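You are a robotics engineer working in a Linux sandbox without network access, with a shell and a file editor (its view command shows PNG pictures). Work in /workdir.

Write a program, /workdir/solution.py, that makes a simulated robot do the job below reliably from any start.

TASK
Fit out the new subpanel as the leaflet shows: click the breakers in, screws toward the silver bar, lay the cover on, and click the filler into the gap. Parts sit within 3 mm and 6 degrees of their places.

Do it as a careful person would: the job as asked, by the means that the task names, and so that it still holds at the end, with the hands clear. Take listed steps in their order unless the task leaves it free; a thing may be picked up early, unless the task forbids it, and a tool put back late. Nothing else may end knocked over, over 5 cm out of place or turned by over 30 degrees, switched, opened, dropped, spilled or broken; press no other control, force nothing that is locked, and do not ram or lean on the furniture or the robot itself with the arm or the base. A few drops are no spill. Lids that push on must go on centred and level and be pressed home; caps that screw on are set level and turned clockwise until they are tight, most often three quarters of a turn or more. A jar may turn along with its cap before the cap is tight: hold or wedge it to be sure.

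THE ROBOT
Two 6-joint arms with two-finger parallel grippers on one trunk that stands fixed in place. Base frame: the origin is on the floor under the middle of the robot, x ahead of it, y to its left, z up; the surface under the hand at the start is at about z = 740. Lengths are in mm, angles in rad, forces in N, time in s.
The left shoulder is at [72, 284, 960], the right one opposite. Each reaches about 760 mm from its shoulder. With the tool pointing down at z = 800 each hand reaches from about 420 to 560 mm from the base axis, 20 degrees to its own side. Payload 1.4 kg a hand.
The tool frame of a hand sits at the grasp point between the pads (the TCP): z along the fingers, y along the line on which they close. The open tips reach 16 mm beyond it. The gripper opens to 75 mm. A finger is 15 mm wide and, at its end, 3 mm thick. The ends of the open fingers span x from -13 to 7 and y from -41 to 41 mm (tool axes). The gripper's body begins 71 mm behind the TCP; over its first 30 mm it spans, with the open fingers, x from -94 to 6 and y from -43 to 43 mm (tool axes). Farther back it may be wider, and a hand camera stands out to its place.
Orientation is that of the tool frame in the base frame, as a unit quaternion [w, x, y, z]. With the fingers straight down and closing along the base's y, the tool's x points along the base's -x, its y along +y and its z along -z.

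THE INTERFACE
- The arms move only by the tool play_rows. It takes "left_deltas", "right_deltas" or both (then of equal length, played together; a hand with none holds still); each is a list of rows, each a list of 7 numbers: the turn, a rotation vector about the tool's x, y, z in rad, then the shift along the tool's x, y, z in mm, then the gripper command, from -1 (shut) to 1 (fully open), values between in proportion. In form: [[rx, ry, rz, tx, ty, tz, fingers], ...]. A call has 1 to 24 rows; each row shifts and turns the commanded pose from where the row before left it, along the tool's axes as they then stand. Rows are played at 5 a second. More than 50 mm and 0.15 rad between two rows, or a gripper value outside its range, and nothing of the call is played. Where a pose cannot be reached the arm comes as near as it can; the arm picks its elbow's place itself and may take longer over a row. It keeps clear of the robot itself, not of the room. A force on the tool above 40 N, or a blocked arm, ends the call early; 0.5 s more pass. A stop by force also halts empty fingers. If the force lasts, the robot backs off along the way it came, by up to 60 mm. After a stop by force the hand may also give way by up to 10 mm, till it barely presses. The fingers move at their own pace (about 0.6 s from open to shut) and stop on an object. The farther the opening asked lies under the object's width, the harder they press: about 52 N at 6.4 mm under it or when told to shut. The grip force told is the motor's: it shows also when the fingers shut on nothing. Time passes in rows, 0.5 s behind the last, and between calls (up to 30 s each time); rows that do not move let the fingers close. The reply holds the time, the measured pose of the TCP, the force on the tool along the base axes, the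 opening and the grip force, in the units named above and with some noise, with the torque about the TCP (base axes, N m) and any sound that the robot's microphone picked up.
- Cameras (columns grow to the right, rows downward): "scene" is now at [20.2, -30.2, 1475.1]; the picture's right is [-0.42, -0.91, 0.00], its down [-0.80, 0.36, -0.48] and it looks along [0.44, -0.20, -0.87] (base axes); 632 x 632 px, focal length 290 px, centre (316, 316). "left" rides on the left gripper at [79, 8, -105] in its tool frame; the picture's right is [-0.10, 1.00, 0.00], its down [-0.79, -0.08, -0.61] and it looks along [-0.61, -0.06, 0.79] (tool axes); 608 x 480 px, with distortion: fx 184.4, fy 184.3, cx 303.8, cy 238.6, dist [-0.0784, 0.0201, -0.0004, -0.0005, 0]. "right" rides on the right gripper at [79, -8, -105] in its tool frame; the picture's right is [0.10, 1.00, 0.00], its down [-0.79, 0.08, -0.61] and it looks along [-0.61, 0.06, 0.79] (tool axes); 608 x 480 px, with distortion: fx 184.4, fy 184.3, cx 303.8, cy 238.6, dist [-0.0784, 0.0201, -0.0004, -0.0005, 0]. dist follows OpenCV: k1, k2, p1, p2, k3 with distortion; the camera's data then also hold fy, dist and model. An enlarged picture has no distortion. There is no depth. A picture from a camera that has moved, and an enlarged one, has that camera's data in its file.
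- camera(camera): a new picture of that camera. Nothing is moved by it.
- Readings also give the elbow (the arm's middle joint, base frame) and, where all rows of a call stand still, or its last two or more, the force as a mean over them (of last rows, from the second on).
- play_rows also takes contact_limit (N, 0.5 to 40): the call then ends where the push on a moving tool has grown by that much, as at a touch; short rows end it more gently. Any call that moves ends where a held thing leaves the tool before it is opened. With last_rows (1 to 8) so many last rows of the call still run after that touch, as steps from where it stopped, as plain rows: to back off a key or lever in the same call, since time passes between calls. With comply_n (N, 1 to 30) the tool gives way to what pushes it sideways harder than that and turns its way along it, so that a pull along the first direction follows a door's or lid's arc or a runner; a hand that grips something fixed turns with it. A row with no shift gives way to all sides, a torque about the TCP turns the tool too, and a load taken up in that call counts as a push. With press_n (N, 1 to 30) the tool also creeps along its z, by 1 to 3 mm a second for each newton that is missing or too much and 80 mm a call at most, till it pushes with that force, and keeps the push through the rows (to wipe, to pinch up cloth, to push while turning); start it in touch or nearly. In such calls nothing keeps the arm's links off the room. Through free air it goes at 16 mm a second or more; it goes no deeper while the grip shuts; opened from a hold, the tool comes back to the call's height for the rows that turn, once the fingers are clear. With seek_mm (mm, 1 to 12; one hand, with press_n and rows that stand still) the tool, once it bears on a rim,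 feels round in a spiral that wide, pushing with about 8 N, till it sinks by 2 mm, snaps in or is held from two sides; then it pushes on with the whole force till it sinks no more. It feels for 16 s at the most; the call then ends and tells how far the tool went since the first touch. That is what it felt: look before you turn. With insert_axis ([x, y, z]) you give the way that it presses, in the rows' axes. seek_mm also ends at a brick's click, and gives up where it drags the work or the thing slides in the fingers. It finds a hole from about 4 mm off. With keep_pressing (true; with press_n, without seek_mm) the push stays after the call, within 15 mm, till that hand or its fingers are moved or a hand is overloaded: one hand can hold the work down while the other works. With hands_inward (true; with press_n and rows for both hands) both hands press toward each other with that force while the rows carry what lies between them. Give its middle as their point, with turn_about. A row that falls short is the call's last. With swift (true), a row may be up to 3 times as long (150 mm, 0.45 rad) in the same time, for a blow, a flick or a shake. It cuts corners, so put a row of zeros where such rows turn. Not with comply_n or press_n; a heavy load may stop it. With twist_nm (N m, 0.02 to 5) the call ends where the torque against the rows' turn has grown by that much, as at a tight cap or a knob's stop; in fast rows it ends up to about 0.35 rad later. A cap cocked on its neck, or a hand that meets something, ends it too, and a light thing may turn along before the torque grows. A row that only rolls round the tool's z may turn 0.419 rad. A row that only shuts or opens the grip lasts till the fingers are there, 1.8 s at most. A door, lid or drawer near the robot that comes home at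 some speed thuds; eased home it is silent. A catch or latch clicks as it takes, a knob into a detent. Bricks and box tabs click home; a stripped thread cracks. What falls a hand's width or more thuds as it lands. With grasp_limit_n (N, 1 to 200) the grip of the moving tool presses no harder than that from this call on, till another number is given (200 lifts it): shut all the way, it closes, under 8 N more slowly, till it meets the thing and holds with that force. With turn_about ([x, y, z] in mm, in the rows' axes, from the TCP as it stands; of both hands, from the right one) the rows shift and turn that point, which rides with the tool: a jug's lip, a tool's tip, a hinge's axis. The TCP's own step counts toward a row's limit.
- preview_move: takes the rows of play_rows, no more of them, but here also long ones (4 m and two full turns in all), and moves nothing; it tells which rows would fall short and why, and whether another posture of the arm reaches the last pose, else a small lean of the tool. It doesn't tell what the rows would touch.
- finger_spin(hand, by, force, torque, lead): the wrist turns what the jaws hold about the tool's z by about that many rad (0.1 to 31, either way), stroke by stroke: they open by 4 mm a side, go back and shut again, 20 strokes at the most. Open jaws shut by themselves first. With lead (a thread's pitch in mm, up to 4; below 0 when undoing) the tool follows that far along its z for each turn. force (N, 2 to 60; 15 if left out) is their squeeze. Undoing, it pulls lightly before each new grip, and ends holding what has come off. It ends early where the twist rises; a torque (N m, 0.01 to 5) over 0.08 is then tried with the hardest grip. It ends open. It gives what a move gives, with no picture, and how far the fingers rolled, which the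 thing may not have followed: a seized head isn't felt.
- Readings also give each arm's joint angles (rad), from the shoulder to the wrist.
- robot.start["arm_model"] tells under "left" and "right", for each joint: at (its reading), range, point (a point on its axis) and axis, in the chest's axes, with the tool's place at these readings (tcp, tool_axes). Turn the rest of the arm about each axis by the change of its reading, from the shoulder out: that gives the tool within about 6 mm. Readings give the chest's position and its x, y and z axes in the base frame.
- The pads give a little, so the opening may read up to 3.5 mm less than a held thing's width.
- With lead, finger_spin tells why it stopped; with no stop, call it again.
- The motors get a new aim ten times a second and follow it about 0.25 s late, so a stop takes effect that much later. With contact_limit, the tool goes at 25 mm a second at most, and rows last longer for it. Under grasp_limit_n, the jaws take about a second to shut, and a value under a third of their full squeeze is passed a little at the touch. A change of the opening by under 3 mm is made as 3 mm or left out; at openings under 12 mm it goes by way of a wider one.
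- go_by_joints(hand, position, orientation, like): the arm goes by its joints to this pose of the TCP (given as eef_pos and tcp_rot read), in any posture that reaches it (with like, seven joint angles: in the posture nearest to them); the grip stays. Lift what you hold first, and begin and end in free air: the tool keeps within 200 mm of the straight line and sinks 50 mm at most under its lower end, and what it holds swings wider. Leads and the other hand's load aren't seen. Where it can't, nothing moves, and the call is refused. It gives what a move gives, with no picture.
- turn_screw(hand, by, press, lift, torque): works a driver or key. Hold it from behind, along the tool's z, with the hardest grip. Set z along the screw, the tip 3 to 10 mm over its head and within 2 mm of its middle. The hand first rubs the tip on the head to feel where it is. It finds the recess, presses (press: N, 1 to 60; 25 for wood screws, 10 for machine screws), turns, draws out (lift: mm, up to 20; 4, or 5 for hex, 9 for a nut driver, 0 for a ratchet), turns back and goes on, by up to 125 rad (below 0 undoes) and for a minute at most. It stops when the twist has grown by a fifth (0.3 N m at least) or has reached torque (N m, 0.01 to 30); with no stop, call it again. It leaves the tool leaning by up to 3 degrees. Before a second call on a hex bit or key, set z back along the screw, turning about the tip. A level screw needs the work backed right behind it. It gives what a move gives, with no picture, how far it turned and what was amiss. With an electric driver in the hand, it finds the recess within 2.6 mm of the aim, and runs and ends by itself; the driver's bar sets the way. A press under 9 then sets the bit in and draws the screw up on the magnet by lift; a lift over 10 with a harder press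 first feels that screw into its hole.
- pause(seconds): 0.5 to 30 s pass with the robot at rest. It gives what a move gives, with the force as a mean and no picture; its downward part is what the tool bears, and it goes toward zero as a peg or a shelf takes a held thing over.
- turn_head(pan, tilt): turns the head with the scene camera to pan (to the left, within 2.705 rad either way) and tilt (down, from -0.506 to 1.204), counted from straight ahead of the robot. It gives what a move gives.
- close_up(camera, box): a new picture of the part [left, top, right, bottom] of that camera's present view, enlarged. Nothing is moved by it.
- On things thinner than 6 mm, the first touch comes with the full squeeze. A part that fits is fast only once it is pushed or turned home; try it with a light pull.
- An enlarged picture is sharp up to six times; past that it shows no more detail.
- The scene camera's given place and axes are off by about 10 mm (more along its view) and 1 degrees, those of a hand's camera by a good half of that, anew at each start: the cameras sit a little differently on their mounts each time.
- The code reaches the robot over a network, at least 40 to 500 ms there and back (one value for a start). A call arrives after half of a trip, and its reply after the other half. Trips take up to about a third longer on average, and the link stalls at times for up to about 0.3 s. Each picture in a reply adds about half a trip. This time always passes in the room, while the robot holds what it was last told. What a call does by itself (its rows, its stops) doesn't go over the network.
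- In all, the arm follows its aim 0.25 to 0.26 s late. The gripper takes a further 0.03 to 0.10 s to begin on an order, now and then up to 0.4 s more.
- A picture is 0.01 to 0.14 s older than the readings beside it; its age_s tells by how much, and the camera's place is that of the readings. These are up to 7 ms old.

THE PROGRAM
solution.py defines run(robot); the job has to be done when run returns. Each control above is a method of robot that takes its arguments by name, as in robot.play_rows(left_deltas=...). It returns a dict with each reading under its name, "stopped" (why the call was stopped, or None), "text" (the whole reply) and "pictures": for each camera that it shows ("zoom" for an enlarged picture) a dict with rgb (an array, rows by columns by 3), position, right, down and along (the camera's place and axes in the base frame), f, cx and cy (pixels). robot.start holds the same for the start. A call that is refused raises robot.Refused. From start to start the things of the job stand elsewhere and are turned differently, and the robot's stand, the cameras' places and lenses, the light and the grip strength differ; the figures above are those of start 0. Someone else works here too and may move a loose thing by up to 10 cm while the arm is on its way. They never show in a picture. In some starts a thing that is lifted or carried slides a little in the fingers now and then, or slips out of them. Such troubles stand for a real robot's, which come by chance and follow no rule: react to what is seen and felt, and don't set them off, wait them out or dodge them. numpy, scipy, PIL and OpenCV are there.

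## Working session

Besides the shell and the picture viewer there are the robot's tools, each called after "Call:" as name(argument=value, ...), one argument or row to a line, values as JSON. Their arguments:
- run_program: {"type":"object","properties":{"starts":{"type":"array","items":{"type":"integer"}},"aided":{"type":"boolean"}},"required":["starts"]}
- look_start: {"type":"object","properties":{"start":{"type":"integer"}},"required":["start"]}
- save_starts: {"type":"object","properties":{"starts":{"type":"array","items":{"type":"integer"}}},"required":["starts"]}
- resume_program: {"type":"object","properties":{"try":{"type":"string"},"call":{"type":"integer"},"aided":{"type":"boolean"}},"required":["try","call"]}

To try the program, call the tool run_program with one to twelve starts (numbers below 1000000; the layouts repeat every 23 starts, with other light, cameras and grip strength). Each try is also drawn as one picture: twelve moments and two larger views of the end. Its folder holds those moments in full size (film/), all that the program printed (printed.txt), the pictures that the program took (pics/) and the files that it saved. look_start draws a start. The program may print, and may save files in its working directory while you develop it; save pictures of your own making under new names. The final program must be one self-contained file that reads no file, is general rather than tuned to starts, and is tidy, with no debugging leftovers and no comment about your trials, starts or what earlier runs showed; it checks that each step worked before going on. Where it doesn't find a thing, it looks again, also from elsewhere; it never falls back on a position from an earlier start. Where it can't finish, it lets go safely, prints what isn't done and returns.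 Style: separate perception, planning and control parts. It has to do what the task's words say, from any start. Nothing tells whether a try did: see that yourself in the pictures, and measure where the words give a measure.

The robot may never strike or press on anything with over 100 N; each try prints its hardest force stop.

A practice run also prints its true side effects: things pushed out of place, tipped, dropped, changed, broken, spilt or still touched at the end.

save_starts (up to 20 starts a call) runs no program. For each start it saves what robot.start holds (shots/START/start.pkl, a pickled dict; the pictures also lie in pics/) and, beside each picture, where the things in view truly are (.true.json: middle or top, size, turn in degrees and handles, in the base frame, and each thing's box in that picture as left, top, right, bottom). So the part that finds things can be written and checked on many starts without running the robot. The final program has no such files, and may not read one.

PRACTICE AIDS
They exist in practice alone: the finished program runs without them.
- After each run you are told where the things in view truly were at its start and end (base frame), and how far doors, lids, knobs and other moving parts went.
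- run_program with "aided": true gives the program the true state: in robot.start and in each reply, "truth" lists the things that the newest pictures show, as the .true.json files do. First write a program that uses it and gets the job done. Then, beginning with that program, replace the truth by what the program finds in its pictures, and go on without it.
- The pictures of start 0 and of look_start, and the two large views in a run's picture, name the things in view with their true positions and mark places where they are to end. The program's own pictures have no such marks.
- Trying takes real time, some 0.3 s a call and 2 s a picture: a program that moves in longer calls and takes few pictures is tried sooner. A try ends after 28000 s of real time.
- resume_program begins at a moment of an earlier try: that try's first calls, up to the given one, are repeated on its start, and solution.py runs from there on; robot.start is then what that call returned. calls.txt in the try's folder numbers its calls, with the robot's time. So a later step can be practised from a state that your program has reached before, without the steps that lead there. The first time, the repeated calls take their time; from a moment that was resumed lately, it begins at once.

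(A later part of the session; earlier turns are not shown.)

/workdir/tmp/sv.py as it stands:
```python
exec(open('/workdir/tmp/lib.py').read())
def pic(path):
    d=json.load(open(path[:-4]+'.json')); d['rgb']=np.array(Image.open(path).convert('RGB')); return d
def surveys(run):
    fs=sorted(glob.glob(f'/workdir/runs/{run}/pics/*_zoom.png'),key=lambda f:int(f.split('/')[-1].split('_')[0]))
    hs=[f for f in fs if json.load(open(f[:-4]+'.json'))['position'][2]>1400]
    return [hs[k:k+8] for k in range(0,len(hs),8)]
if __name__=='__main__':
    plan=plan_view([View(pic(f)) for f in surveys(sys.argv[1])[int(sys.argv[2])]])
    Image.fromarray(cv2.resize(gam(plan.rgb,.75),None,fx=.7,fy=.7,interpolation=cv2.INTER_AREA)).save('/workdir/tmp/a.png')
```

```bash
cd /workdir && cat src/k_survey.py && cat tmp/t1.py tmp/t2.py tmp/t3.py
```

```text
# ======================================================================================
# Perception: searching the table
# ======================================================================================

def plan_view(tiles):
    """Enlarged pictures joined into one that looks straight down, a pixel to a millimetre of table."""
    eye, width, height = tiles[0].T[:3, 3], 1700, 950
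    picture = {"f": eye[2] - TABLE, "cx": 700 - eye[1], "cy": 1100 - eye[0], "position": eye,
               "right": -EY, "down": -EX, "along": -EZ, "rgb": np.zeros((height, width, 3), np.uint8)}
    plan = View(picture)
    corners = np.array([[400, 300], [1200, 300], [1200, 800], [400, 800]], np.float32)
    total, weight = np.zeros((height, width, 3), np.float32), np.full((height, width), 1e-6, np.float32)
    for tile in tiles:
        warp = cv2.getPerspectiveTransform(tile.project(plan.on_plane(corners, TABLE)).astype(np.float32), corners)
        ramp = lambda n: np.minimum(np.arange(n), np.arange(n)[::-1]).astype(np.float32) ** 2
        feather = cv2.warpPerspective(np.minimum.outer(ramp(tile.height), ramp(tile.width)), warp, (width, height))
        total += feather[..., None] * cv2.warpPerspective(tile.rgb, warp, (width, height), flags=cv2.INTER_CUBIC)
        weight += feather
    return View({**picture, "rgb": (total / weight[..., None]).astype(np.uint8)})


def distinct(points, distance):
    """Indices of the points that lie apart from all earlier ones."""
    kept = []
    for k, point in enumerate(points):
        if all(np.linalg.norm((point - points[j])[:2]) > distance for j in kept):
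            kept.append(k)
    return kept


def cells(xs, ys):
    return list(itertools.product(xs, ys))


class Survey:
    """One search of a plan view. What is accounted for is erased, so that the rest stands out."""

    NEAREST, POOR, GOOD = 200, 0.48, 0.62

    def __init__(self, eyes, sensor, picture, plan, small_cells, span):
        self.eyes, self.sensor, self.picture, self.view = eyes, sensor, picture, plan
        self.coarse, self.fine = EdgeMaps(plan, 5), EdgeMaps(plan, 3)
        self.small_cells, self.span = small_cells, span

    @classmethod
    def of_table(cls, eyes, head, arms):
        plan = plan_view(head.tiles())
        head.aim(plan)
        survey = cls(eyes, head, plan, plan, cells((280, 490, 700), range(-800, 600, 200)), 120)
        for arm in arms:
            survey.erase(padded(apply(arm.pose(), hand_spheres(OPEN)[:, :3]), 45))
        return survey

    @classmethod
    def of_spot(cls, eyes, arm, point):
        picture, steps = eyes.shoot(arm, point[None], 190), np.array([-100, 0, 100])
        survey = cls(eyes, arm, picture, plan_view([picture]), cells(point[0] + steps, point[1] + steps), 60)
        for side in np.split(apply(picture.tool, hand_spheres(arm.read("finger_gap"))[:2 * len(FINGER), :3]), 2):
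            survey.erase(padded(side, 8))
        for thing in eyes.things:
            if thing.anchor is not None:
                survey.erase(padded(thing.corners, 2))
        return survey

    def erase(self, points):
        self.coarse.erase(points)
        self.fine.erase(points)

    def screens(self):
        return self.eyes.screens(self.sensor, self.picture, None)

    def confirm(self, thing):
        """Whether a thing is where it is believed to be."""
        if self.eyes.look(self.sensor, thing, self.picture) is None:
            return False
        self.erase(padded(thing.corners, 0 if isinstance(thing, Breaker) else 3))
        return True

    def sweep(self, maps, shape, rest, headings, centres, span):
        """Likely poses of a shape round some spots of the table, best first."""
        found = []
        for x, y in centres:
            poses = [shifted(spun(rest, shape.middle, h), [x, y, 0]) for h in headings]
            found += maps.best_shifts(shape, poses, span, None, EZ)[:5]
        poses = [T for _, T in sorted(found, key=lambda f: -f[0])]
        return [poses[k] for k in distinct([apply(T, shape.middle) for T in poses], 30)]

    def polish(self, shape, poses, span):
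        """The best fit on the table near any of some poses."""
        solids = self.screens()
        fits = [fit_shape(self.view, shape, T, freedom((8, 8, 1.5), (0.5, 0.5, 5)), (7, 4, 3), solids)
                for _, T in self.fine.best_shifts(shape, poses, span, solids, EZ)[:2]]
        if not fits:
            return 0.0, poses[0]
        fit = max(fits, key=lambda f: f.score)
        turn = twist_between(poses[0], fit.T, np.zeros(3))
        level = spun(poses[0], shape.middle, heading(rot(turn[3:])[:, 0]))
        return fit.quality, shifted(level, (apply(fit.T, shape.middle) - apply(level, shape.middle)) * [1, 1, 0])

    def find_large(self, thing):
        rest = pose(None, TABLE * EZ)
        poses = self.sweep(self.coarse, thing.shape, rest, range(0, 360, 6), cells((400, 680), range(-800, 600, 300)), 180)
        turns = [a + b for a in (0, -4, -2, 2, 4) for b in (0, 180)]
        fits = [self.polish(thing.shape, [spun(T, thing.shape.middle, a) for a in turns], 25) for T in poses[:4]]
        self.adopt(thing, max(fits, key=lambda f: f[0])[1])

    def find_leaflet(self, thing):
        rest = pose(rot_z(-90) @ rot_x(64), TABLE * EZ)
        poses = self.sweep(self.coarse, thing.shape, rest, range(-18, 19, 3), cells([750], range(-800, 600, 300)), 180)
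        fits = [self.polish(thing.shape, [spun(T, thing.shape.middle, a) for a in (0, -2, 2)], 25) for T in poses[:4]]
        score, T = max(fits, key=lambda f: f[0])
        if score > 0.35:
            thing.put(T, 20, 3)
            self.erase(thing.corners)

    def adopt(self, thing, T):
        thing.put(T, 20, 5)
        thing.forget()
        if not self.confirm(thing):
            thing.lose()

    def small_fits(self, shapes, rests, limit):
        """For likely spots one after the other, the best score, shape and pose."""
        lists = [self.sweep(self.fine, shapes[0], resting(shapes[0], R), range(0, 360, 15), self.small_cells, self.span)
                 for R in rests[:2]]
        spots = [apply(T, shapes[0].middle) for rank in itertools.zip_longest(*lists) for T in rank if T is not None]
        spots = [spot for spot in spots if spot[0] > self.NEAREST]
        for k in distinct(spots, 25)[:limit]:
            guesses = []
            for shape, R in itertools.product(shapes, rests):
                poses = [spun(resting(shape, R, spots[k]), shape.middle, h) for h in range(0, 360, 12)]
                guesses += [(score, shape, T) for score, T in self.fine.best_shifts(shape, poses, 36, None, EZ)[:1]]
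            best = sorted(guesses, key=lambda g: -g[0])[:3]
            fits = [(*self.polish(shape, [spun(T @ end, shape.middle, a) for a in (0, -5, 5)], 9), shape)
                    for score, shape, T in best if score > 0.2 for end in (np.eye(4), HALF_TURN)]
            if fits:
                yield max(fits, key=lambda f: f[0])

    def find_breakers(self, breakers):
        """Find as many breakers as are missing and tell their kinds apart. Gives those in doubt."""
        shapes, found = sorted({b.shape for b in breakers}, key=lambda s: s.blocks[0].half[0]), []
        solids, doubtful = self.screens(), []
        for score, T, shape in self.small_fits(shapes, (ON_SIDE, UPRIGHT, ON_END), 70):
            twin, twin_score = best_twin(self.view, shape, T, solids)
            if twin_score > score + 0.02:
                score, T = max((score, T), self.polish(shape, [T @ twin], 6), key=lambda f: f[0])
            if score > self.POOR:
                found = sorted(found + [(score, T, shape)], key=lambda f: -f[0])
                found = [found[k] for k in distinct([apply(T, s.middle) for _, T, s in found], 35)][:len(breakers)]
            if score > self.GOOD:
                middle = apply(T, shape.middle)
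                self.erase(middle + 0.9 * (apply(T, shape.corners) - middle))
            if sum(f[0] > self.GOOD for f in found) == len(breakers):
                break
        costs = [colour_misfits(self.view, shape, T, solids)[b.kind] + 9 * (shape is not b.shape)
                 for _, T, shape in found for b in breakers]
        for i, k in zip(*linear_sum_assignment(np.reshape(costs, (len(found), len(breakers))))):
            score, T, shape = found[i]
            self.adopt(breakers[k], resting(breakers[k].shape, T[:3, :3], apply(T, shape.middle)))
            if score < self.GOOD:
                doubtful.append(breakers[k])
        return doubtful

    def find_filler(self, filler):
        solids, best = self.screens(), (self.POOR, None)
        for score, T, shape in self.small_fits([filler.shape], (UPRIGHT, ON_SIDE, UPSIDE_DOWN), 60):
            body, ground = body_tones(self.view, shape, T, solids)
            if np.mean(body - ground) < -0.3 and score > best[0]:
                best = (score, T)
            if best[0] > self.GOOD + 0.05:
                break
        if best[1] is not None:
            self.adopt(filler, best[1])
        return [filler] if best[0] < self.GOOD else []

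    def find_small(self, things):
        """Find some breakers and the filler. Gives those that were found but are in doubt."""
        breakers = [t for t in things if isinstance(t, Breaker)]
        doubtful = self.find_breakers(breakers) if breakers else []
        for thing in things:
            if thing.kind == "filler":
                doubtful += self.find_filler(thing)
        return [t for t in doubtful if t.anchor is not None]


def ways_to_lie(step=12.0):
    """Turns spread evenly over all that there are."""
    count = int(4 * np.pi / np.radians(step) ** 2)
    tilts = np.degrees(np.arccos(1 - 2 * (np.arange(count) + 0.5) / count))
    leans = [rot_y(tilt) @ rot_z(137.508 * k) for k, tilt in enumerate(tilts)]
    return np.array([rot_z(yaw) @ lean for lean in leans for yaw in np.arange(0, 360, step)])


class Hunt:
    """One search of a picture for a thing that has fallen, and may lie in any pose on top of others."""

    def __init__(self, view, thing, solids, room):
        self.view, self.shape, self.solids, self.room = view, thing.shape, solids, room
        self.eye, self.size = view.T[:3, 3], np.linalg.norm(np.ptp(thing.shape.corners, axis=0))
        turns = ways_to_lie()
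        self.turns = turns[turns[:, 2, 2] > 0.75] if thing.kind == "cover" else turns[turns[:, 2, 0] > 0]

    def borne(self, T):
        """The poses along the line of sight through one pose at which something bears the thing."""
        ray = unit(apply(T, self.shape.middle) - self.eye)
        poses = np.array([shifted(T, d * ray) for d in np.arange(-110, 100, 5)])
        free = self.room(poses) > -0.02 * self.size
        return poses[:-1][free[:-1] & ~free[1:]]

    def refine(self, starts, reaches):
        """The fits from some poses that leave the thing clear of the others, each only once; best first."""
        fits = [fit_shape(self.view, self.shape, T, freedom(0.05 * self.size, 7), reaches, self.solids) for T in starts]
        kept = []
        for fit in sorted(fits, key=lambda f: (f.score == 0, -f.evidence))[:40]:
            if self.room(fit.T[None])[0] > -0.08 * self.size:
                if all(mismatch(self.shape, fit.T, other.T) > 0.06 * self.size for other in kept):
                    kept.append(fit)
        return kept

    def jostled(self, T):
        """A pose, and the same changed a little in each of the ways that a picture shows least."""
        middle = apply(T, self.shape.middle)
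        twists = [np.r_[10 * unit(middle - self.eye), 0, 0, 0]] + [np.r_[0, 0, 0, 0.12 * a] for a in self.view.T[:3, :2].T]
        return [T] + [nudged(T, sign * twist, middle) for twist in twists for sign in (1, -1)]

    def spots(self, point, span):
        """For the spots within a span of a point where the thing may be, lists of (score, pose); best first."""
        scale = self.view.f[0] / np.linalg.norm(point - self.eye)
        maps = EdgeMaps(self.view, max(2, round(scale * self.size / 34)))
        poses = [pose(R, point - R @ self.shape.middle) for R in self.turns]
        poses = [T for _, T in maps.best_shifts(self.shape, poses, scale * span, plain=0.25)]
        middles = np.array([apply(T, self.shape.middle) for T in poses])
        swings = np.cross(unit(point - self.eye), unit(middles - self.eye))
        spots = []
        for k in distinct(middles, 0.25 * self.size)[:8]:
            near = np.flatnonzero(np.linalg.norm(middles - middles[k], axis=1) < 0.25 * self.size)[:70]
            starts = [T for i in near for T in self.borne(nudged(poses[i], np.r_[0, 0, 0, swings[i]], middles[i]))]
            reaches = (2 * maps.shrink, maps.shrink + 1, 4, 3)
            fits = self.refine(starts, reaches)
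            for _ in range(2):
                fits = self.refine([T for f in fits[:8] for T in self.jostled(f.T)], reaches[1:])
            if fits and fits[0].score > 0.5:
                spots.append(fits[:6])
        return [[(f.score, f.T) for f in fits] for fits in sorted(spots, key=lambda fits: -fits[0].evidence)]
exec(open('/workdir/tmp/sv.py').read().split("if __name__")[0])
s=surveys('025_start3')[3]; tiles=[View(pic(f)) for f in s]; plan=plan_view(tiles)
B=Belief(); P=Thing(B,'panel',panel_shape()); G=Breaker(B,'ground fault',breaker_shape(12.6))
for sl in (1.5,3,4): P.shape=P.shape.joined(breaker_shape(25.2 if sl==1.5 else 12.6),breaker_seat(sl))
em=EdgeMaps(plan,3); c=em.best_shifts(P.shape,[pose(rot_z(a),[480,-50,740]) for a in range(-100,-84,2)],60,None,EZ)
f=max((fit_shape(plan,P.shape,T,freedom((8,8,10),(1,1,3))) for _,T in c[:3]),key=lambda f:f.score); print(f.score,f.T[:3,3])
# close-up from the plan view
eye=plan.T[:3,3]; pt=apply(f.T,[0,0,45]); z=unit(pt-eye); x=unit(np.cross(z,EZ)); y=np.cross(z,x)
v=View(dict(f=1300,cx=316,cy=316,position=eye,right=x,down=y,along=z,rgb=np.zeros((632,632,3),np.uint8)))
cs=np.array([[0,0],[632,0],[632,632],[0,632]],np.float32); H=cv2.getPerspectiveTransform(plan.project(v.on_plane(cs,740)).astype(np.float32),cs)
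v=View(dict(f=1300,cx=316,cy=316,position=eye,right=x,down=y,along=z,rgb=cv2.warpPerspective(plan.rgb,H,(632,632),flags=cv2.INTER_CUBIC)))
dz=740-f.T[2,3]; v.T=raised(v.T,dz); f.T=raised(f.T,dz); pt=pt+dz*EZ
ob=Obstacles([b.moved(f.T) for b in P.shape.blocks]); body=filled(G.shape,20)
t0=time.time(); h=Hunt(v,G,moved_solids(P.shape.solids,f.T,1.),lambda poses:ob.room(poses,body)); F=h.finds(pt,170); print(len(h.turns),'%.0fs'%(time.time()-t0))
for sc,T in F[:8]: print('%.2f'%sc,(lambda q:'%.2f %.2f n %.0f cl %.2f'%(q.score,q.least,Edges(v,G.shape,T,3,h.solids).weights.sum(),h.clutter(EdgeMaps(v,2),T)))(fit_shape(v,G.shape,T,freedom(1,1),(3,),h.solids)),apply(T,G.shape.middle),T[2,:3])
tile([draw(v,G.shape,T,solids=h.solids)[120:520,60:580] for _,T in F[:4]],'tmp/a.png',2,.8)
exec(open('/workdir/tmp/t1.py').read().split("t0=time.time()")[0])
t0=time.time(); h=Hunt(v,G,moved_solids(P.shape.solids,f.T,1.),lambda poses:ob.room(poses,body)); F=h.spots(pt,170); print('%.0fs'%(time.time()-t0))
for fs in F: print(*['%.2f'%s for s,_ in fs],apply(fs[0][1],G.shape.middle),fs[0][1][2,:3])
exec(open('/workdir/tmp/off.py').read().split("if __name__=='__main__':\n  for")[0].split('\n',1)[1])
S=world(3); S.panel.put(f.T); 
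for slot in (1.5,3,4): S.attach(S.loose(LEAFLET[slot])[0],breaker_seat(slot))
def tryit(g):
    t0=time.time(); c,arm,gr=S.odd_hold(g); print('%.1f'%c,end=' ')
    if np.isfinite(c):
        Pl=S.leaning_place(arm,g,gr,inv(gr.T),S.obstacles(g))[1]; print(arm.side,gr.width,gr.area,gr.T[:3,2],'->',None if Pl is None else (Pl[:3,3].round(),Pl[2,:3]),end=' ')
    print('%.0fs'%(time.time()-t0))
g=S.loose('ground fault')[0]; g.put(F[0][0][1],1,1,True); tryit(g)
p=S.filler
for R in (ON_SIDE,UPSIDE_DOWN,rot_y(129)):
  for yaw in (0,50,90):
    p.put(resting(p.shape,rot_z(yaw)@R,(450,-460))); [b.lose() for b in S.loose_breakers()]; tryit(p)
exec(open('/workdir/tmp/t1.py').read().split("t0=time.time()")[0])
h=Hunt(v,G,moved_solids(P.shape.solids,f.T,1.),lambda poses:ob.room(poses,body))
F=h.spots(np.array([425,70,785.]),30); T=F[0][0][1]
for S in h.jostled(T):
    for reaches in ((6,4,3),(10,6,4,3)):
        q=fit_shape(v,G.shape,S,freedom(5.5,7),reaches,h.solids); print('%.2f %.0f'%(q.score,q.evidence),apply(q.T,G.shape.middle),q.T[2,:3],end=' | ')
    print()
tile([draw(v,G.shape,o[1],solids=h.solids,scale=2)[540:900,120:480] for o in F[0][:3]],'tmp/a.png',3)
```

```bash
cd /workdir && cat src/o_job.py && cat src/h_eyes.py
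```

```text
# ======================================================================================
# The job
# ======================================================================================

class Job:
    TRIES_PER_STEP, SETBACKS_IN_ALL = 7, 36
    SEARCH_POINTS = cells((650, 370), (-150, 150, -450, 450))

    def __init__(self, robot):
        self.link, belief = Link(robot), Belief()
        self.head, self.arms = Head(self.link, belief), [Arm(self.link, belief, side) for side in ("left", "right")]
        self.site = Site(belief, self.arms)
        self.eyes = Eyes(belief, self.site.things)
        self.hands = Hands(self.link, self.site, self.eyes)
        self.stale, self.setbacks = True, 0
        self.panel_judged, self.slots = None, None

    def missing(self):
        held = [arm.load for arm in self.arms]
        return [t for t in self.site.things if t.anchor is None and t not in held]

    def viewer(self, point):
        """Bring the camera of the nearest free hand to bear on a point. Gives its arm."""
        arm = min((a for a in self.arms if a.load is None), key=lambda a: np.linalg.norm(point - a.kin.base))
        self.hands.view(arm, point)
        return arm

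    def search(self, survey):
        """Find the small things that are missing, and check doubtful finds from close by."""
        for thing in survey.find_small(self.missing()):
            if self.eyes.look(self.viewer(thing.middle), thing, least=0.53) is None:
                thing.lose()

    def look_near(self, point):
        """Search round a point of the table with a hand's camera."""
        point = np.r_[point[:2], TABLE]
        self.search(Survey.of_spot(self.eyes, self.viewer(point), point))

    def look_for_fallen(self, thing, point):
        """Search round a point for a thing that does not lie flat on the table."""
        self.park_hands()
        point, span = np.r_[point[:2], TABLE + 45], 170
        picture = self.head.close_up(padded(point[None], span + np.ptp(thing.shape.corners) / 2))
        obstacles, body = self.site.obstacles(), filled(thing.shape, 20)
        hunt = Hunt(picture, thing, self.eyes.screens(self.head, picture, thing), lambda poses: obstacles.room(poses, body))
        for finds in hunt.spots(point, span)[:3]:
            thing.put(finds[0][1], astray=True)
            arm = self.viewer(thing.middle)
            self.eyes.look(arm, self.site.panel)
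            view = self.eyes.choose(arm, thing, finds)
            if view is not None and self.eyes.look(self.head, thing, picture) and self.eyes.look(arm, thing, view):
                return
            thing.lose()

    def park_hands(self):
        for arm in self.arms:
            self.hands.park(arm, (80, 95, 65)[self.setbacks % 3])

    def look_round(self):
        """Take the hands out of the way and find out where everything is."""
        site = self.site
        self.park_hands()
        survey = Survey.of_table(self.eyes, self.head, self.arms)
        for thing in site.placed():
            thing.loosen(4, 3)
            if not survey.confirm(thing):
                thing.lose(thing.middle)
        if site.leaflet in self.missing():
            survey.find_leaflet(site.leaflet)
        for thing in (site.panel, site.cover):
            if thing in self.missing():
                survey.find_large(thing)
        if site.cover in self.missing() and site.panel.anchor is not None and site.cover.lost_near is not None:
            self.look_for_fallen(site.cover, site.cover.lost_near)
        if {site.leaflet, site.panel, site.cover} & {*self.missing()}:
            raise Setback("not found: " + ", ".join(t.kind for t in self.missing()))
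        self.search(survey)
        for thing in [t for t in self.missing() if t.lost_near is not None]:
            for point in (thing.lost_near, site.panel.middle):
                if thing.anchor is None:
                    self.look_for_fallen(thing, point)
        for point in [t.lost_near for t in self.missing() if t.lost_near is not None] + self.SEARCH_POINTS:
            if self.missing():
                self.look_near(point)
        self.stale = False

    def attempt(self, step, *arguments):
        """Do a step, with a new look at the table after each setback. Gives whether it was done."""
        for _ in range(self.TRIES_PER_STEP):
            if self.setbacks >= self.SETBACKS_IN_ALL:
                break
            try:
                if self.stale:
                    self.look_round()
                step(*arguments)
                return True
            except Setback as setback:
                print("Setback:", setback)
                self.stale, self.setbacks = True, self.setbacks + 1
        return False

    def prepare(self):
        for arm in self.arms:
            self.hands.calibrate(arm)
        self.site.mark_spots()

    def shove(self, thing, wish):
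        plan = self.site.push_for(thing, wish)
        if plan is not None:
            self.hands.push(thing, *plan)
        return plan is not None

    def put_away(self, arm, keep_free=()):
        """Set the load down at the handiest free place: flat if the hold allows, else so that it tips flat."""
        site, part = self.site, arm.load
        router, obstacles = site.router(part), site.obstacles(more=keep_free)
        steps = router.route(router.holding(arm), np.zeros(len(router.holds)), obstacles, 1)[1]
        if steps:
            return self.hands.set_down(arm, steps[0][1])
        place = None if part is site.cover else site.leaning_place(arm, part, arm.grasp, arm.hold, obstacles)[1]
        if place is None:
            raise Setback(f"no place to set the {part.kind} down")
        self.hands.let_down(arm, place)
        self.look_near(part.lost_near)
        if part.anchor is None:
            self.look_round()

    def take_up(self, parts, goal, keep_free=(), set_downs=0):
        """Pick up the handiest of some like parts, or else slide one to where it is handier."""
        site, router, plans = self.site, self.site.router(parts[0]), []
        parts = [p for p in parts if p.anchor is not None]
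        if not parts:
            raise Setback("the next part is not to be seen")
        for part in parts:
            start = router.costs_at(part.T, site.obstacles(part))
            cost, steps = router.route(start, goal, site.obstacles(part, more=keep_free), set_downs)
            if steps:
                plans.append((cost, *router.holds[steps[0][0]], part))
            elif site.lies_oddly(part):
                plans.append((*site.odd_hold(part), part))
        cost, arm, grasp, part = min(plans, key=lambda plan: plan[0], default=(np.inf, None, None, None))
        if np.isfinite(cost):
            return self.hands.pick(arm, part, grasp)
        wishes = {p: site.toward_hands(p) for p in parts if not p.astray}
        if not any(self.shove(p, wishes[p]) for p in sorted(wishes, key=lambda p: wishes[p](p.T[None])[0])):
            raise Setback(f"cannot get a good hold of the {parts[0].kind}")

    def fetch(self, kind, seat):
        """Get a part of some kind into a hold that suits a seat, and fallen ones out of the way. Gives the arm."""
        site = self.site
        for _ in range(30):
            self.make_panel_handy()
            site.sort_breakers()
            parts, target, arm = site.loose(kind), site.panel.T @ seat, self.hands.holder()
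            router, fallen = site.router(parts[0]), [t for t in site.placed() if t.astray]
            goal = router.costs_at(target, site.obstacles(*fallen), 80 if isinstance(parts[0], Breaker) else 55)
            if arm is None:
                if fallen and fallen[0] not in parts:
                    self.take_up(fallen[:1], np.zeros(len(site.router(fallen[0]).holds)), set_downs=1)
                else:
                    self.take_up(fallen[:1] or parts, goal)
                continue
            steps = []
            if arm.load in parts and not fallen:
                direct = workable(arm, site.obstacles(), target @ inv(arm.hold), arm.grasp.width + 6)
                steps = router.route(router.holding(arm), goal, site.obstacles(), 0 if direct else 1)[1]
            if not steps:
                self.put_away(arm)
            elif steps[0][1] is None:
                return arm
            else:
                self.hands.set_down(arm, steps[0][1])
        raise Setback(f"cannot get a good hold of the {kind}")

    def make_panel_handy(self):
        """Slide the panel to where its seats are in easy reach, unless it still stands as it was left."""
        site = self.site
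        if self.panel_judged is not None and np.all(np.less(gap(self.panel_judged, site.panel.T), (25, 8))):
            return
        goal = site.handy_panel_pose()
        for _ in range(20):
            if gap(goal, site.panel.T)[0] < 18:
                break
            lane, things = site.in_the_way(goal)
            arm = self.hands.holder()
            if arm is not None:
                self.put_away(arm, lane)
            elif things:
                self.take_up(things[:1], np.zeros(len(site.router(things[0]).holds)), lane, 1)
            elif not self.shove(site.panel, site.toward_pose(goal)):
                break
        self.panel_judged = site.panel.T

    def press_again(self, part, seat):
        router = self.site.router(part)
        costs = router.costs_at(self.site.panel.T @ seat, self.site.obstacles_round(seat))
        if np.isfinite(costs).any():
            self.hands.press_again(*router.holds[costs.argmin()], seat)

    def click_in(self, kind, seat, stages):
        """Click a part of some kind into its seat. One that has fallen into it is left to be pressed home."""
        if self.site.taken(seat):
            return
        part = self.site.lying_in(kind, seat)
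        if part is None:
            self.hands.install(self.fetch(kind, seat), seat, stages, True)
        else:
            self.site.attach(part, seat)

    def fit_breaker(self, slot):
        away = sum(np.sign(slot - other) for other in self.site.filled() if abs(other - slot) < 1.6)
        stages = [(4 * away, 85), (4 * away, 42), (2.5 * away, 16), (1.2 * away, 0)]
        self.click_in(LEAFLET[slot], breaker_seat(slot), stages)

    def secure(self):
        """If fewer clicks hold than there should be, press the parts again, the latest first."""
        clicked = [(part, seat) for part, seat in self.site.seated if part is not self.site.cover]
        for part, seat in reversed(clicked):
            if self.link.clicks < len(clicked) and (part is self.site.filler or self.site.cover in self.site.things):
                self.press_again(part, seat)
        self.link.clicks = len(clicked)

    def lay_cover(self):
        if not self.site.taken(COVER_SEAT):
            self.hands.install(self.fetch("cover", COVER_SEAT), COVER_SEAT, [(0, 56), (0, 37), (0, 18), (0, 0)], False)

    def fit_filler(self):
        self.click_in("filler", FILLER_SEAT, [(0, 52), (0, 24), (0, 13), (0, 0)])

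    def clear_hands(self):
        arm = self.hands.holder()
        if arm is not None:
            self.put_away(arm)
        for arm in self.arms:
            self.hands.park(arm)

    def assemble(self):
        site = self.site
        if self.slots is None:
            if not self.attempt(self.prepare):
                return
            self.attempt(self.make_panel_handy)
            self.slots = site.slot_order()
        for slot in 2 * self.slots:
            if slot not in site.filled() and self.attempt(self.fit_breaker, slot):
                self.attempt(self.secure)
        if len(site.filled()) == len(LEAFLET) and self.attempt(self.lay_cover) and self.attempt(self.fit_filler):
            self.attempt(self.secure)

    def run(self):
        self.assemble()
        self.stale, self.setbacks = False, 0
        self.attempt(self.clear_hands)
        left = [t.kind for t in self.site.things if t not in (self.site.leaflet, self.site.panel)]
        print("Not done, still to go in: " + ", ".join(left) if left else "The subpanel is fitted out.")


def run(robot):
    Job(robot).run()
# ======================================================================================
# Perception: keeping track of things
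# ======================================================================================

RESTING = np.r_[0.3, 0.3, 0.4, np.radians([0.3, 0.3, 0.3])]
NO_SOLIDS = np.zeros((0, 6, 4))


def zoom_box(lens, local, least):
    """The part of a picture that holds some points given in the camera's frame."""
    size = np.array([lens.width, lens.height], float)
    pixels = np.clip(lens.pixels(local[local[:, 2] > 0.35 * np.linalg.norm(local, axis=1)]), 0, size)
    if not len(pixels):
        return None
    share = np.clip((np.ptp(pixels, axis=0) / size).max(), least, 0.9)
    middle = np.clip((pixels.min(0) + pixels.max(0)) / 2, share * size / 2, (1 - share / 2) * size)
    return [*(middle - share * size / 2), *(middle + share * size / 2)]


def padded(points, margin):
    return (points[:, None] + margin * np.concatenate([np.eye(3), -np.eye(3)])).reshape(-1, 3)


def calibrate_mount(arm):
    """Find the camera's true place on the hand from the outline of the fingers."""
    view = arm.snapshot([204, 170, 404, 328])
    view.T, outline = arm.mount_told, finger_outline(arm.read("finger_gap"))
    depths = [pose(None, view.T[:3, 2] * d) for d in range(-18, 19, 3)]
    fit = max((fit_shape(view, outline, T, freedom(6, 0.4), (8, 4, 3), pivot=view.T[:3, 3], prior=np.eye(4))
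               for _, T in EdgeMaps(view, 3).best_shifts(outline, depths, 80)[:4]), key=lambda f: f.score)
    if fit.score > 0.6:
        arm.mount = inv(fit.T) @ arm.mount_told
    return fit.score > 0.6


class Eyes:
    """Keeps the belief about the things in step with what the cameras see."""

    def __init__(self, belief, things):
        self.belief, self.things = belief, things
        self.rng = np.random.default_rng(0)

    def screens(self, sensor, view, but):
        """Solids that may hide a thing from a camera."""
        solids = [sensor.screens(view, but)]
        for thing in self.things:
            if thing is not but and thing.anchor is not None:
                solids.append(moved_solids(thing.shape.solids, thing.T, 1.0))
        return np.concatenate(solids)

    def shoot(self, arm, points, margin):
        camera = arm.pose() @ arm.mount
        return arm.snapshot(zoom_box(arm.lens, apply(inv(camera), padded(points, margin)), 0.25))

    def doubt(self, sensor, thing):
        return np.linalg.norm(self.belief.relation(sensor, thing, RESTING)[1][:, :3], 2)

    def best_fit(self, view, shape, T, spread, pivot, solids, slides=()):
        """The best fit within the spread round a pose; slides are tried along a shape that repeats in x."""
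        refine = lambda start, reaches: fit_shape(view, shape, start, spread, reaches, solids, pivot, T)
        span = 3.5 * np.linalg.norm(spread[:, :3], 2) * view.f[0] / np.linalg.norm(pivot - view.T[:3, 3])
        starts = [T]
        if span > 8:
            trials = [T] + [nudged(T, x @ spread, pivot) for x in self.rng.normal(size=(24 if span < 60 else 60, 6))]
            starts += [found for _, found in EdgeMaps(view, 3).best_shifts(shape, trials, min(span, 150), solids)[:3]]
        fit = max((refine(start, (8, 4, 3)) for start in starts), key=lambda f: f.merit)
        if len(slides) and fit.score:
            poses = [shifted(fit.T, fit.T[:3, 0] * d) for d in slides]
            best = poses[Edges(view, shape, fit.T, 0, solids).ratings(poses).argmax()]
            fit = max(fit, refine(best, (3, 2)), key=lambda f: f.merit)
        return fit

    def look(self, sensor, thing, view=None, least=0.4):
        """Find a resting thing near where it is expected. Gives the picture, or None if it is not there."""
        if view is None:
            view = self.shoot(sensor, thing.corners, 20 + 2.5 * self.doubt(sensor, thing))
        solids = self.screens(sensor, view, thing)
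        slides = np.arange(-30, 30.1, 0.75) if thing.kind == "panel" else ()
        for last in (False, True):
            H, spread = self.belief.relation(sensor, thing, RESTING)
            fit = self.best_fit(view, thing.shape, thing.T, spread, thing.middle, solids, slides)
            if last or fit.merit < 0.3 or not thing.reconsider(view, fit, solids):
                break
        if fit.merit < least:
            return None
        self.belief.absorb(H, spread, fit.step, fit.information)
        sensor.aim(view)
        thing.examine(view, self.screens(sensor, view, thing))
        return view

    def choose(self, arm, thing, finds):
        """Of some (score, pose) finds at one spot, put a thing at the one that a hand's camera bears out best."""
        view = self.shoot(arm, apply(finds[0][1], thing.shape.corners), 45)
        solids, totals = self.screens(arm, view, thing), []
        for score, T in finds:
            thing.put(T, 8, 5, astray=True)
            fit = self.best_fit(view, thing.shape, T, self.belief.relation(arm, thing, RESTING)[1], thing.middle, solids)
            totals.append(score + fit.merit)
        T = finds[int(np.argmax(totals))][1]
        level = levelled(thing.shape, T)
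        thing.put(T if level is None else level, 8, 5, astray=level is None)
        thing.forget()
        return view if max(totals) > 1.05 else None

    def look_in_hand(self, arm, view=None, doubt=1.0):
        """Find how the load sits between the fingers."""
        shape = arm.load.shape
        if view is None:
            view = self.shoot(arm, apply(arm.pose() @ arm.hold, shape.corners), 15)
        spread = freedom((2 * doubt, 0.4, 2 * doubt), (1, 3 * doubt, 1), view.tool[:3, :3])
        fit = self.best_fit(view, shape, view.tool @ arm.hold, spread, apply(view.tool, PAD),
                            self.screens(arm, view, arm.load))
        if fit.merit < 0.35:
            return None
        arm.hold = inv(view.tool) @ fit.T
        return view
```

```bash
cd /workdir && cat src/n_skills.py && cat src/m_site.py
```

```text
# ======================================================================================
# Control: what the hands do. Each skill ends in free air, also when it fails.
# ======================================================================================

class Hands:
    def __init__(self, link, site, eyes):
        self.link, self.site, self.eyes, self.arms = link, site, eyes, site.arms
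        self.rng, self.parked = np.random.default_rng(0), {}

    def holder(self):
        return next((arm for arm in self.arms if arm.load is not None), None)

    def travel(self, arm, goal, onward=()):
        """Go round everything to a pose, and straight on from there."""
        spheres = hand_spheres(max(arm.opening, arm.read("finger_gap")))
        if arm.load is not None:
            body = filled(arm.load.shape)
            spheres = np.concatenate([spheres, np.column_stack([apply(arm.hold, body[:, :3]), body[:, 3]])])
        self.parked.pop(arm, None)
        for detours in range(3):
            path = find_path(arm, self.site.obstacles(), spheres, goal, self.rng, 2 * detours)
            if path is None:
                break
            for k in range(0, len(path), 12):
                arm.follow(path[k:k + 12])
            if gap(arm.pose(), goal)[0] < 20:
                arm.settle(goal, 2.5, 1.5, 2)
                return arm.follow(onward, 12)
        raise Setback(f"no free way for the {arm.side} hand")

    def park(self, arm, swing=80.0):
        if self.parked.get(arm) != swing:
            R = rot_z(swing if arm.side == "left" else -swing)
            self.travel(arm, pose(R @ DOWN, arm.kin.base * [1, 1, 0] + R @ [240, 0, 1000]))
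            self.parked[arm] = swing

    def make_way(self, arm):
        for other in self.arms:
            if other is not arm and other not in self.parked:
                self.park(other)

    def highest(self, arm, T, height):
        """The pose as high over T as the arm gets, up to a height."""
        poses = np.array([raised(T, h) for h in np.linspace(height, 0, 7)])
        _, reach, turn, _ = arm.solve(poses)
        return poses[np.argmax((reach > 3) & (turn > 0.04))]

    def hover(self, arm, T, height):
        self.make_way(arm)
        self.travel(arm, self.highest(arm, T, height))

    def view(self, arm, point):
        """Go to where the hand's camera has a point of the table in sight, clear of the fingers."""
        turns = [rot_z(heading(point - arm.kin.base)) @ rot_y(-tilt) @ DOWN for tilt in range(0, 61, 10)]
        poses = np.array([pose(R, point - R @ (arm.mount[:3, 3] + distance * unit([-0.15, 0, 1])))
                          for distance in range(320, 900, 60) for R in turns])
        _, reach, turn, _ = arm.solve(poses)
        good = (reach > 10) & (turn > 0.25) & (self.site.obstacles().room(poses, hand_spheres(OPEN), cap=60) > 50)
        if not good.any():
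            raise Setback(f"the {arm.side} hand gets no view of the table")
        arm.opening = OPEN
        self.hover(arm, poses[good.argmax()], 0)

    def find(self, arm, thing, view=None):
        view = self.eyes.look(arm, thing, view)
        if view is None:
            if thing is not self.site.panel and thing is not self.site.cover:
                thing.lose(thing.middle)
            raise Setback(f"the {thing.kind} is not where it was")
        return view

    def find_load(self, arm, view=None):
        if self.eyes.look_in_hand(arm, view) is None:
            arm.still(3)
            if self.eyes.look_in_hand(arm, None, 4.0) is None:
                raise Setback(f"cannot make out how the {arm.load.kind} sits in the hand")

    def calibrate(self, arm):
        """Learn the camera's place on the hand and the arm's errors, by looking at the panel."""
        found = False
        for offset in ([-80, 60, 0], [40, -60, 0]):
            self.view(arm, self.site.panel.middle + offset)
            found = found or calibrate_mount(arm)
            self.find(arm, self.site.panel)

    def close_in(self, arm, tool, grasp):
        """Bring the open fingers the last bit of the way to tool(), and shut them."""
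        arm.settle(tool(16), 1.0, 1.0)
        if arm.follow([tool()], 5, contact_limit=20):
            raise Setback("the fingers met something on the way in")
        arm.settle(tool())
        arm.set_opening(0)
        if not -4.5 < arm.read("finger_gap") - grasp.width < 1.5:
            raise Setback("the fingers missed their hold")

    def pick(self, arm, part, grasp):
        """Pick a part up, unless a closer look shows that the grasp does not suit."""
        tool = lambda back=0.0: backed(part.T @ grasp.T, back)
        arm.opening, planned = grasp.opening, part.T
        suits = lambda: gap(planned, part.T)[1] < 45 and workable(arm, self.site.obstacles(part), tool(), arm.opening)
        self.hover(arm, tool(BACK_OFF), 50)
        part.loosen(5, 4)
        self.find(arm, part)
        if not suits():
            return
        self.travel(arm, tool(BACK_OFF), [tool(16)])
        try:
            self.find(arm, part)
            if not suits():
                return arm.follow([backed(arm.pose(), BACK_OFF)], 12)
            self.close_in(arm, tool, grasp)
        except Setback:
            grasp.penalty += 0.3
            self.let_go(arm, grasp)
            raise
        arm.load, arm.grasp, arm.hold, part.anchor = part, grasp, inv(grasp.T), None
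        arm.shift(25 * EZ, 8)
        self.find_load(arm)
        if part.astray:
            arm.follow([self.highest(arm, arm.pose(), 70)], 8)

    def let_go(self, arm, grasp):
        arm.load = None
        arm.set_opening(grasp.opening)
        clear = raised(arm.pose(), 7)
        arm.follow([clear, backed(clear, BACK_OFF - 5)], 7)

    def let_down(self, arm, place):
        """Lower the load till it touches the table, and let go of it. Gives the pose that it had then."""
        tool = lambda: place @ inv(arm.hold)
        self.hover(arm, raised(tool(), 25), 0)
        self.find_load(arm)
        arm.follow([raised(tool(), 10)], 8)
        arm.settle(raised(tool(), 10), 1.5, 1.0)
        if arm.feel_down(tool(), 4, 12) > 9:
            arm.shift(30 * EZ)
            raise Setback(f"something is under the {arm.load.kind}")
        arm.bear(1.5)
        reached = arm.pose() @ arm.hold
        arm.load.lose(apply(reached, arm.load.shape.middle))
        self.let_go(arm, arm.grasp)
        return reached

    def set_down(self, arm, place):
        part, reached = arm.load, self.let_down(arm, place)
        part.put(shifted(place, (reached - place)[:3, 3] * [1, 1, 0]), 5, 4)
        self.find(arm, part)

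    def shove_along(self, arm, start, way):
        if arm.feel_down(start, 10) > 4:
            raise Setback("the fingers do not get down beside what they are to push")
        for part in np.array_split(way, -(-len(way) // 3)):
            arm.follow(part, 8)
        arm.settle(way[-1], 2.0, 2.0)
        arm.bear(0)
        arm.bear(0)
        arm.shift(5 * unit((start - way[-1])[:3, 3]))

    def drag_along(self, arm, start, way, press=7.0):
        if not -15 < arm.feel_down(start, 0, 16) < 2:
            raise Setback("the fingers do not come down on what they are to drag")
        height = arm.pose()[2, 3]
        for T in [arm.pose()] * 3 + way + way[-1:]:
            here = arm.pose()[2, 3]
            if here < height - 8:
                break
            arm.follow([raised(T, here - T[2, 3] - 0.55 * (press - arm.read("force")[2]))], 8)
        arm.relax()

    def push(self, thing, arm, drags, tools, expected):
        """Slide a thing with the shut fingers, along tool poses that were planned for where it seemed to be."""
        planned = thing.T
        arm.opening = 0.0
        self.hover(arm, tools[0], 30)
        thing.loosen(4, 3)
        self.find(arm, thing)
        if gap(planned, thing.T)[0] > 20:
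            return
        self.travel(arm, thing.T @ inv(planned) @ tools[0])
        self.find(arm, thing)
        above, start, *way = thing.T @ inv(planned) @ np.array(tools)
        expected = thing.T @ inv(planned) @ expected
        arm.follow([raised(start, 22)], 8)
        arm.settle(raised(start, 22), 1.0, 1.0)
        try:
            if drags:
                self.drag_along(arm, start, way)
            else:
                self.shove_along(arm, start, way)
        finally:
            arm.shift(45 * EZ)
        thing.put(blend(thing.T, expected, 0.8), 6 + 0.25 * gap(thing.T, expected)[0], 10)
        self.view(arm, thing.middle)
        self.find(arm, thing)

    def sight(self, arm, seat):
        """Find the panel round a seat, and the load, in one picture."""
        corners = arm.load.shape.corners
        points = np.concatenate([apply(self.site.panel.T @ seat, corners), apply(arm.pose() @ arm.hold, corners)])
        self.find_load(arm, self.find(arm, self.site.panel, self.eyes.shoot(arm, points, 40)))

    def lower_into(self, arm, seat, stages, beyond=0.0):
        """Bring the load down by stages of (offset along the row, height), with a look at each. Gives the height left."""
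        panel = self.site.panel
        tool = lambda aside, height: panel.T @ shifted(seat, [aside, 0, height]) @ inv(arm.hold)
        self.hover(arm, tool(*stages[0]), 0)
        panel.loosen(3, 2)
        self.find(arm, panel)
        self.find_load(arm)
        for (_, height), (aside, lower) in zip(stages, stages[1:]):
            arm.settle(tool(aside, height), 0.5, 0.3)
            left = arm.feel_down(tool(aside, lower), *((0, 0) if lower else (height, beyond)))
            if left > 3.5 or not lower:
                return left + lower
            arm.settle(tool(aside, lower), 1.0, 0.5, 1)
            self.sight(arm, seat)

    def press_home(self, arm, clicks, most=36.0):
        """Push down till more clicks than some count have been heard, then take the push away."""
        for force in [*np.arange(6, most, 2.5), most, most]:
            if self.link.clicks > clicks:
                break
            arm.bear(force)
        arm.relax()

    def resists_pull(self, arm):
        height = arm.pose()[2, 3]
        for _ in range(4):
            arm.bear(-7)
            if arm.pose()[2, 3] > height + 4:
                return False
        arm.relax()
        return True

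    def install(self, arm, seat, stages, clicks):
        """Put the load in its seat and let go of it there."""
        part, panel = arm.load, self.site.panel
        height = lambda: (inv(panel.T @ seat) @ arm.pose() @ arm.hold)[2, 3]
        for _ in range(3):
            before = self.link.clicks
            try:
                left = self.lower_into(arm, seat, stages, 0 if clicks else 6)
                if clicks and left < 8:
                    self.press_home(arm, before)
                    home = self.link.clicks > before or self.resists_pull(arm)
                else:
                    arm.bear(1.5)
                    home = not clicks and left < 3
                if home:
                    self.site.attach(part, seat)
                    return self.let_go(arm, arm.grasp)
            finally:
                if arm.load is not None and height() < stages[0][1] - 5:
                    arm.shift((stages[0][1] - height()) * EZ, 8)
        arm.grasp.penalty += 0.5
        raise Setback(f"the {part.kind} does not go into its seat")

    def press_again(self, arm, grasp, seat):
        """Take hold of a part in its seat and push it home once more."""
        panel = self.site.panel
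        tool = lambda back=0.0: backed(panel.T @ seat @ grasp.T, back)
        arm.opening = grasp.opening
        self.hover(arm, tool(BACK_OFF), 30)
        panel.loosen(3, 2)
        self.find(arm, panel)
        self.travel(arm, tool(BACK_OFF), [tool(16)])
        try:
            self.find(arm, panel)
            self.close_in(arm, tool, grasp)
            self.press_home(arm, self.link.clicks, 28)
        finally:
            self.let_go(arm, grasp)
# ======================================================================================
# Planning: the things on the table, and what to do with them next
# ======================================================================================

SHELF = Block((-200, 160), sym(420), (0, 900))
WALL = Block((950, 1100), sym(1500), (0, 2000))
COVER_SEAT = pose(None, [0, 0, 60.0])
FILLER_SEAT = pose(None, [slot_x(GAP_SLOT), SLOT_LINE + 0.25, 71.3])


def breaker_seat(slot):
    return pose(None, [slot_x(slot), SLOT_LINE, SLOT_FLOOR - 0.8])


class Site:
    """The things of the job. A part that is in its seat becomes a piece of the panel."""

    def __init__(self, belief, arms):
        self.arms = arms
        self.leaflet, self.panel = Thing(belief, "leaflet", leaflet_shape()), Thing(belief, "panel", panel_shape())
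        self.cover, self.filler = Thing(belief, "cover", cover_shape()), Thing(belief, "filler", filler_shape())
        single, double = breaker_shape(12.6), breaker_shape(25.2)
        breakers = [Breaker(belief, kind, double if kind == "double" else single) for kind in LEAFLET.values()]
        self.things = [self.leaflet, self.panel, self.cover, self.filler, *breakers]
        self.seated, self.routers, self.all_holds, self.spots = [], {}, {}, None

    def placed(self):
        return [t for t in self.things if t.anchor is not None]

    def loose(self, kind):
        return [t for t in self.things if t.kind == kind]

    def loose_breakers(self):
        return [t for t in self.things if isinstance(t, Breaker)]

    def sort_breakers(self):
        """Deal the kinds out anew among the loose breakers, by all that has been seen of them."""
        breakers = self.loose_breakers()
        costs = np.reshape([b.misfits[other.kind] + 1e3 * (b.shape is not other.shape) - 0.1 * (b is other)
                            for b in breakers for other in breakers], (len(breakers),) * 2)
        for breaker, kind in zip(breakers, [breakers[k].kind for k in linear_sum_assignment(costs)[1]]):
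            breaker.kind = kind

    def attach(self, part, seat):
        self.things.remove(part)
        self.seated.append((part, seat))
        self.panel.shape = self.panel.shape.joined(part.shape, seat)

    def taken(self, seat):
        return any(np.allclose(seat, other) for _, other in self.seated)

    def filled(self):
        return [slot for slot in LEAFLET if self.taken(breaker_seat(slot))]

    def obstacles(self, *but, more=()):
        blocks = [b.moved(T) for t, T in ((t, t.T) for t in self.placed() if t not in but) for b in t.shape.blocks]
        return Obstacles([*blocks, *more, SHELF, WALL])

    def obstacles_round(self, seat):
        """The obstacles without the part in a seat."""
        blocks = [b.moved(self.panel.T) for b in self.panel.shape.blocks if not np.allclose(b.frame, seat)]
        return self.obstacles(self.panel, more=blocks)

    def mark_spots(self):
        """Spots for setting things down: in easy reach, and between things that stand on the table."""
        y = np.concatenate([t.corners[:, 1] for t in self.placed()])
        grid = np.array(list(itertools.product(range(270, 586, 45), np.arange(y.min() + 60, y.max() - 80, 45))))
        reach = np.min([np.linalg.norm(grid - arm.kin.base[:2], axis=1) for arm in self.arms], 0)
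        self.spots = grid[reach < 540]

    def router(self, part):
        if part.shape not in self.routers:
            rests = [UPRIGHT, ON_SIDE, ON_SIDE.T] if isinstance(part, Breaker) else [UPRIGHT]
            grasps = {"cover": cover_grasps, "filler": filler_grasps}.get(part.kind, breaker_grasps)(part.shape)
            self.routers[part.shape] = Router(self.arms, part.shape, grasps, rests, self.spots)
        return self.routers[part.shape]

    def odd_hold(self, part):
        """For a part that lies in an odd way: the cost, arm and grasp of the best hold to lift it and tip it flat."""
        if part.shape not in self.all_holds:
            grasps = (odd_breaker_grasps if isinstance(part, Breaker) else odd_filler_grasps)(part.shape)
            self.all_holds[part.shape] = Holds(self.arms, self.router(part).grasps + grasps)
        holds, obstacles = self.all_holds[part.shape], self.obstacles(part)
        options = [(3 * cost + self.leaning_place(arm, part, grasp, inv(grasp.T), obstacles, 2)[0], arm, grasp)
                   for cost, (arm, grasp) in zip(holds.costs_at(part.T, obstacles), holds.holds) if np.isfinite(cost)]
        return min(options, key=lambda option: option[0], default=(np.inf, None, None))

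    def leaning_place(self, arm, part, grasp, hold, obstacles, spots=15):
        """The cost and the pose on the table from which a held part best tips into a usual way of lying."""
        room = obstacles.clearance(np.insert(self.spots, 2, TABLE + 30, 1)[:, None], 0.0, cap=120, table=False)
        away = np.abs(np.linalg.norm(self.spots - arm.kin.base[:2], axis=1) - 400)
        best = (np.inf, None)
        for k in np.argsort(0.3 * away - room)[:spots]:
            turns = rot_z(heading(self.spots[k] - arm.kin.base[:2])) @ POSTURES @ hold[:3, :3]
            upright = np.maximum(turns[:, 2, 2], np.abs(turns[:, 2, 0]) if isinstance(part, Breaker) else -1)
            places = np.array([resting(part.shape, R, self.spots[k]) for R in turns])
            tools = places @ inv(hold)
            costs = 4 * np.arccos(np.minimum(upright, 1)) + strain(arm, tools) + crowding(arm, obstacles, tools, grasp)
            best = min(best, (costs.min() + shortfall(room[k], 55, 110), places[costs.argmin()]), key=lambda b: b[0])
        return best

    def lies_oddly(self, part):
        usual = part.T[2, 2] > 0.9 or isinstance(part, Breaker) and abs(part.T[2, 0]) > 0.9
        return part is not self.cover and (part.astray or not usual)

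    def lying_in(self, kind, seat):
        """The loose part of some kind that has fallen into a seat, if there is one."""
        fallen = [t for t in self.loose(kind) if t.anchor is not None and t.astray]
        return next((t for t in fallen if mismatch(t.shape, t.T, self.panel.T @ seat) < 4.5), None)

    def seats(self):
        """The seats that are still free, each with a part for it."""
        seats = [(kind, breaker_seat(slot)) for slot, kind in LEAFLET.items()] + [("cover", COVER_SEAT), ("filler", FILLER_SEAT)]
        return [(self.loose(kind)[0], seat) for kind, seat in seats if not self.taken(seat)]

    def handy_panel_pose(self):
        """Where the panel should stand so that every seat is in easy reach."""
        steps = np.array([(x, y, 0) for x in range(0, -161, -20) for y in (0, -30, 30)])
        places = shifted(np.tile(self.panel.T, (len(steps), 1, 1)), steps)
        worst = np.zeros(len(places))
        for part, seat in self.seats():
            costs = [strain(arm, places @ seat @ grasp.T, 80) + grasp.penalty + 2 * (1 + grasp.T[2, 2])
                     for arm, grasp in self.router(part).holds if grasp.T[2, 2] < -0.8]
            worst = np.maximum(worst, np.minimum(np.min(costs, 0), 5))
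        distance = np.linalg.norm(steps, axis=1)
        return places[np.argmin(worst + 0.004 * distance + 0.3 * (distance > 0))]

    def slot_order(self):
        """The slots from one end of the row to the other, whichever way leaves the hands more room."""
        def cost(order):
            total, before = 0.0, []
            for slot in order:
                part, T = self.loose(LEAFLET[slot])[0], self.panel.T @ breaker_seat(slot)
                obstacles = self.obstacles(*self.loose_breakers(), more=before)
                total += min(self.router(part).costs_at(T, obstacles, 80).min(), 9)
                before = before + [b.moved(T) for b in part.shape.blocks]
            return total
        return min(sorted(LEAFLET), sorted(LEAFLET, reverse=True), key=cost)

    def in_the_way(self, goal):
        """The lane that the panel sweeps on its way to a goal, and the loose things in it."""
        X, Y = np.abs(self.panel.shape.corners).max(0)[:2] + 12
        lane = [Block(sym(X), sym(Y), (0, 60), frame=blend(self.panel.T, goal, t)) for t in (0.25, 0.5, 0.75, 1)]
        things = [t for t in self.placed() if t not in (self.panel, self.leaflet)]
        body = filled(self.panel.shape, 10)
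        way = np.array([blend(self.panel.T, goal, t) for t in np.linspace(0, 1, 9)])
        rooms = [Obstacles([b.moved(t.T) for b in t.shape.blocks]).room(way, body, table=False) for t in things]
        return lane, [t for t, room in zip(things, rooms) if room.min() < min(room[0] - 1, 14)]

    def push_for(self, thing, wish):
        """The plan of the best push for a thing, or None."""
        blocks, length = thing.shape.blocks, {"panel": 130, "cover": 90, "filler": 30}.get(thing.kind, 50)
        if thing is self.panel:
            blocks = blocks[:4]
        faces = faces_of(thing, blocks, 16 if thing is self.panel else 14, thing not in (self.panel, self.cover))
        return plan_push(self.arms, thing, faces, self.obstacles(thing), wish, length)

    def toward_hands(self, part):
        """A wish for a thing to lie nearer to an arm and in the open; of the cover, one end of its window first."""
        radius, obstacles = np.linalg.norm(np.ptp(part.corners, axis=0)[:2]) / 2.8, self.obstacles(part)
        base = min((a.kin.base[:2] for a in self.arms), key=lambda b: np.linalg.norm(part.middle[:2] - b))
        ends = np.array([[x, SLOT_LINE, 0, 1] for x in sym(130)]).T
        low, high = self.spots.min(0), self.spots.max(0)

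        def wish(poses):
            middles = (poses @ np.r_[part.shape.middle, 1])[:, :2]
            reach = np.linalg.norm(middles - base, axis=1)
            room = obstacles.room(poses, np.array([[*part.shape.middle, radius]]), cap=70, table=False)
            outside = np.linalg.norm(middles - np.clip(middles, low, high + [300, 0]), axis=1)
            cost = np.abs(reach - np.clip(reach, 330, 430)) + 0.5 * (70 - room) + outside
            if part is self.cover:
                cost += 2 * np.maximum(np.linalg.norm((poses @ ends)[:, :2] - base[:, None], axis=1).min(1) - 540, 0)
            return cost
        return wish

    def toward_pose(self, goal):
        def wish(poses):
            turn = np.linalg.norm(poses[:, :3, 0] - goal[:3, 0], axis=1)
            return np.linalg.norm(poses[:, :3, 3] - goal[:3, 3], axis=1) + 120 * turn
        return wish
```

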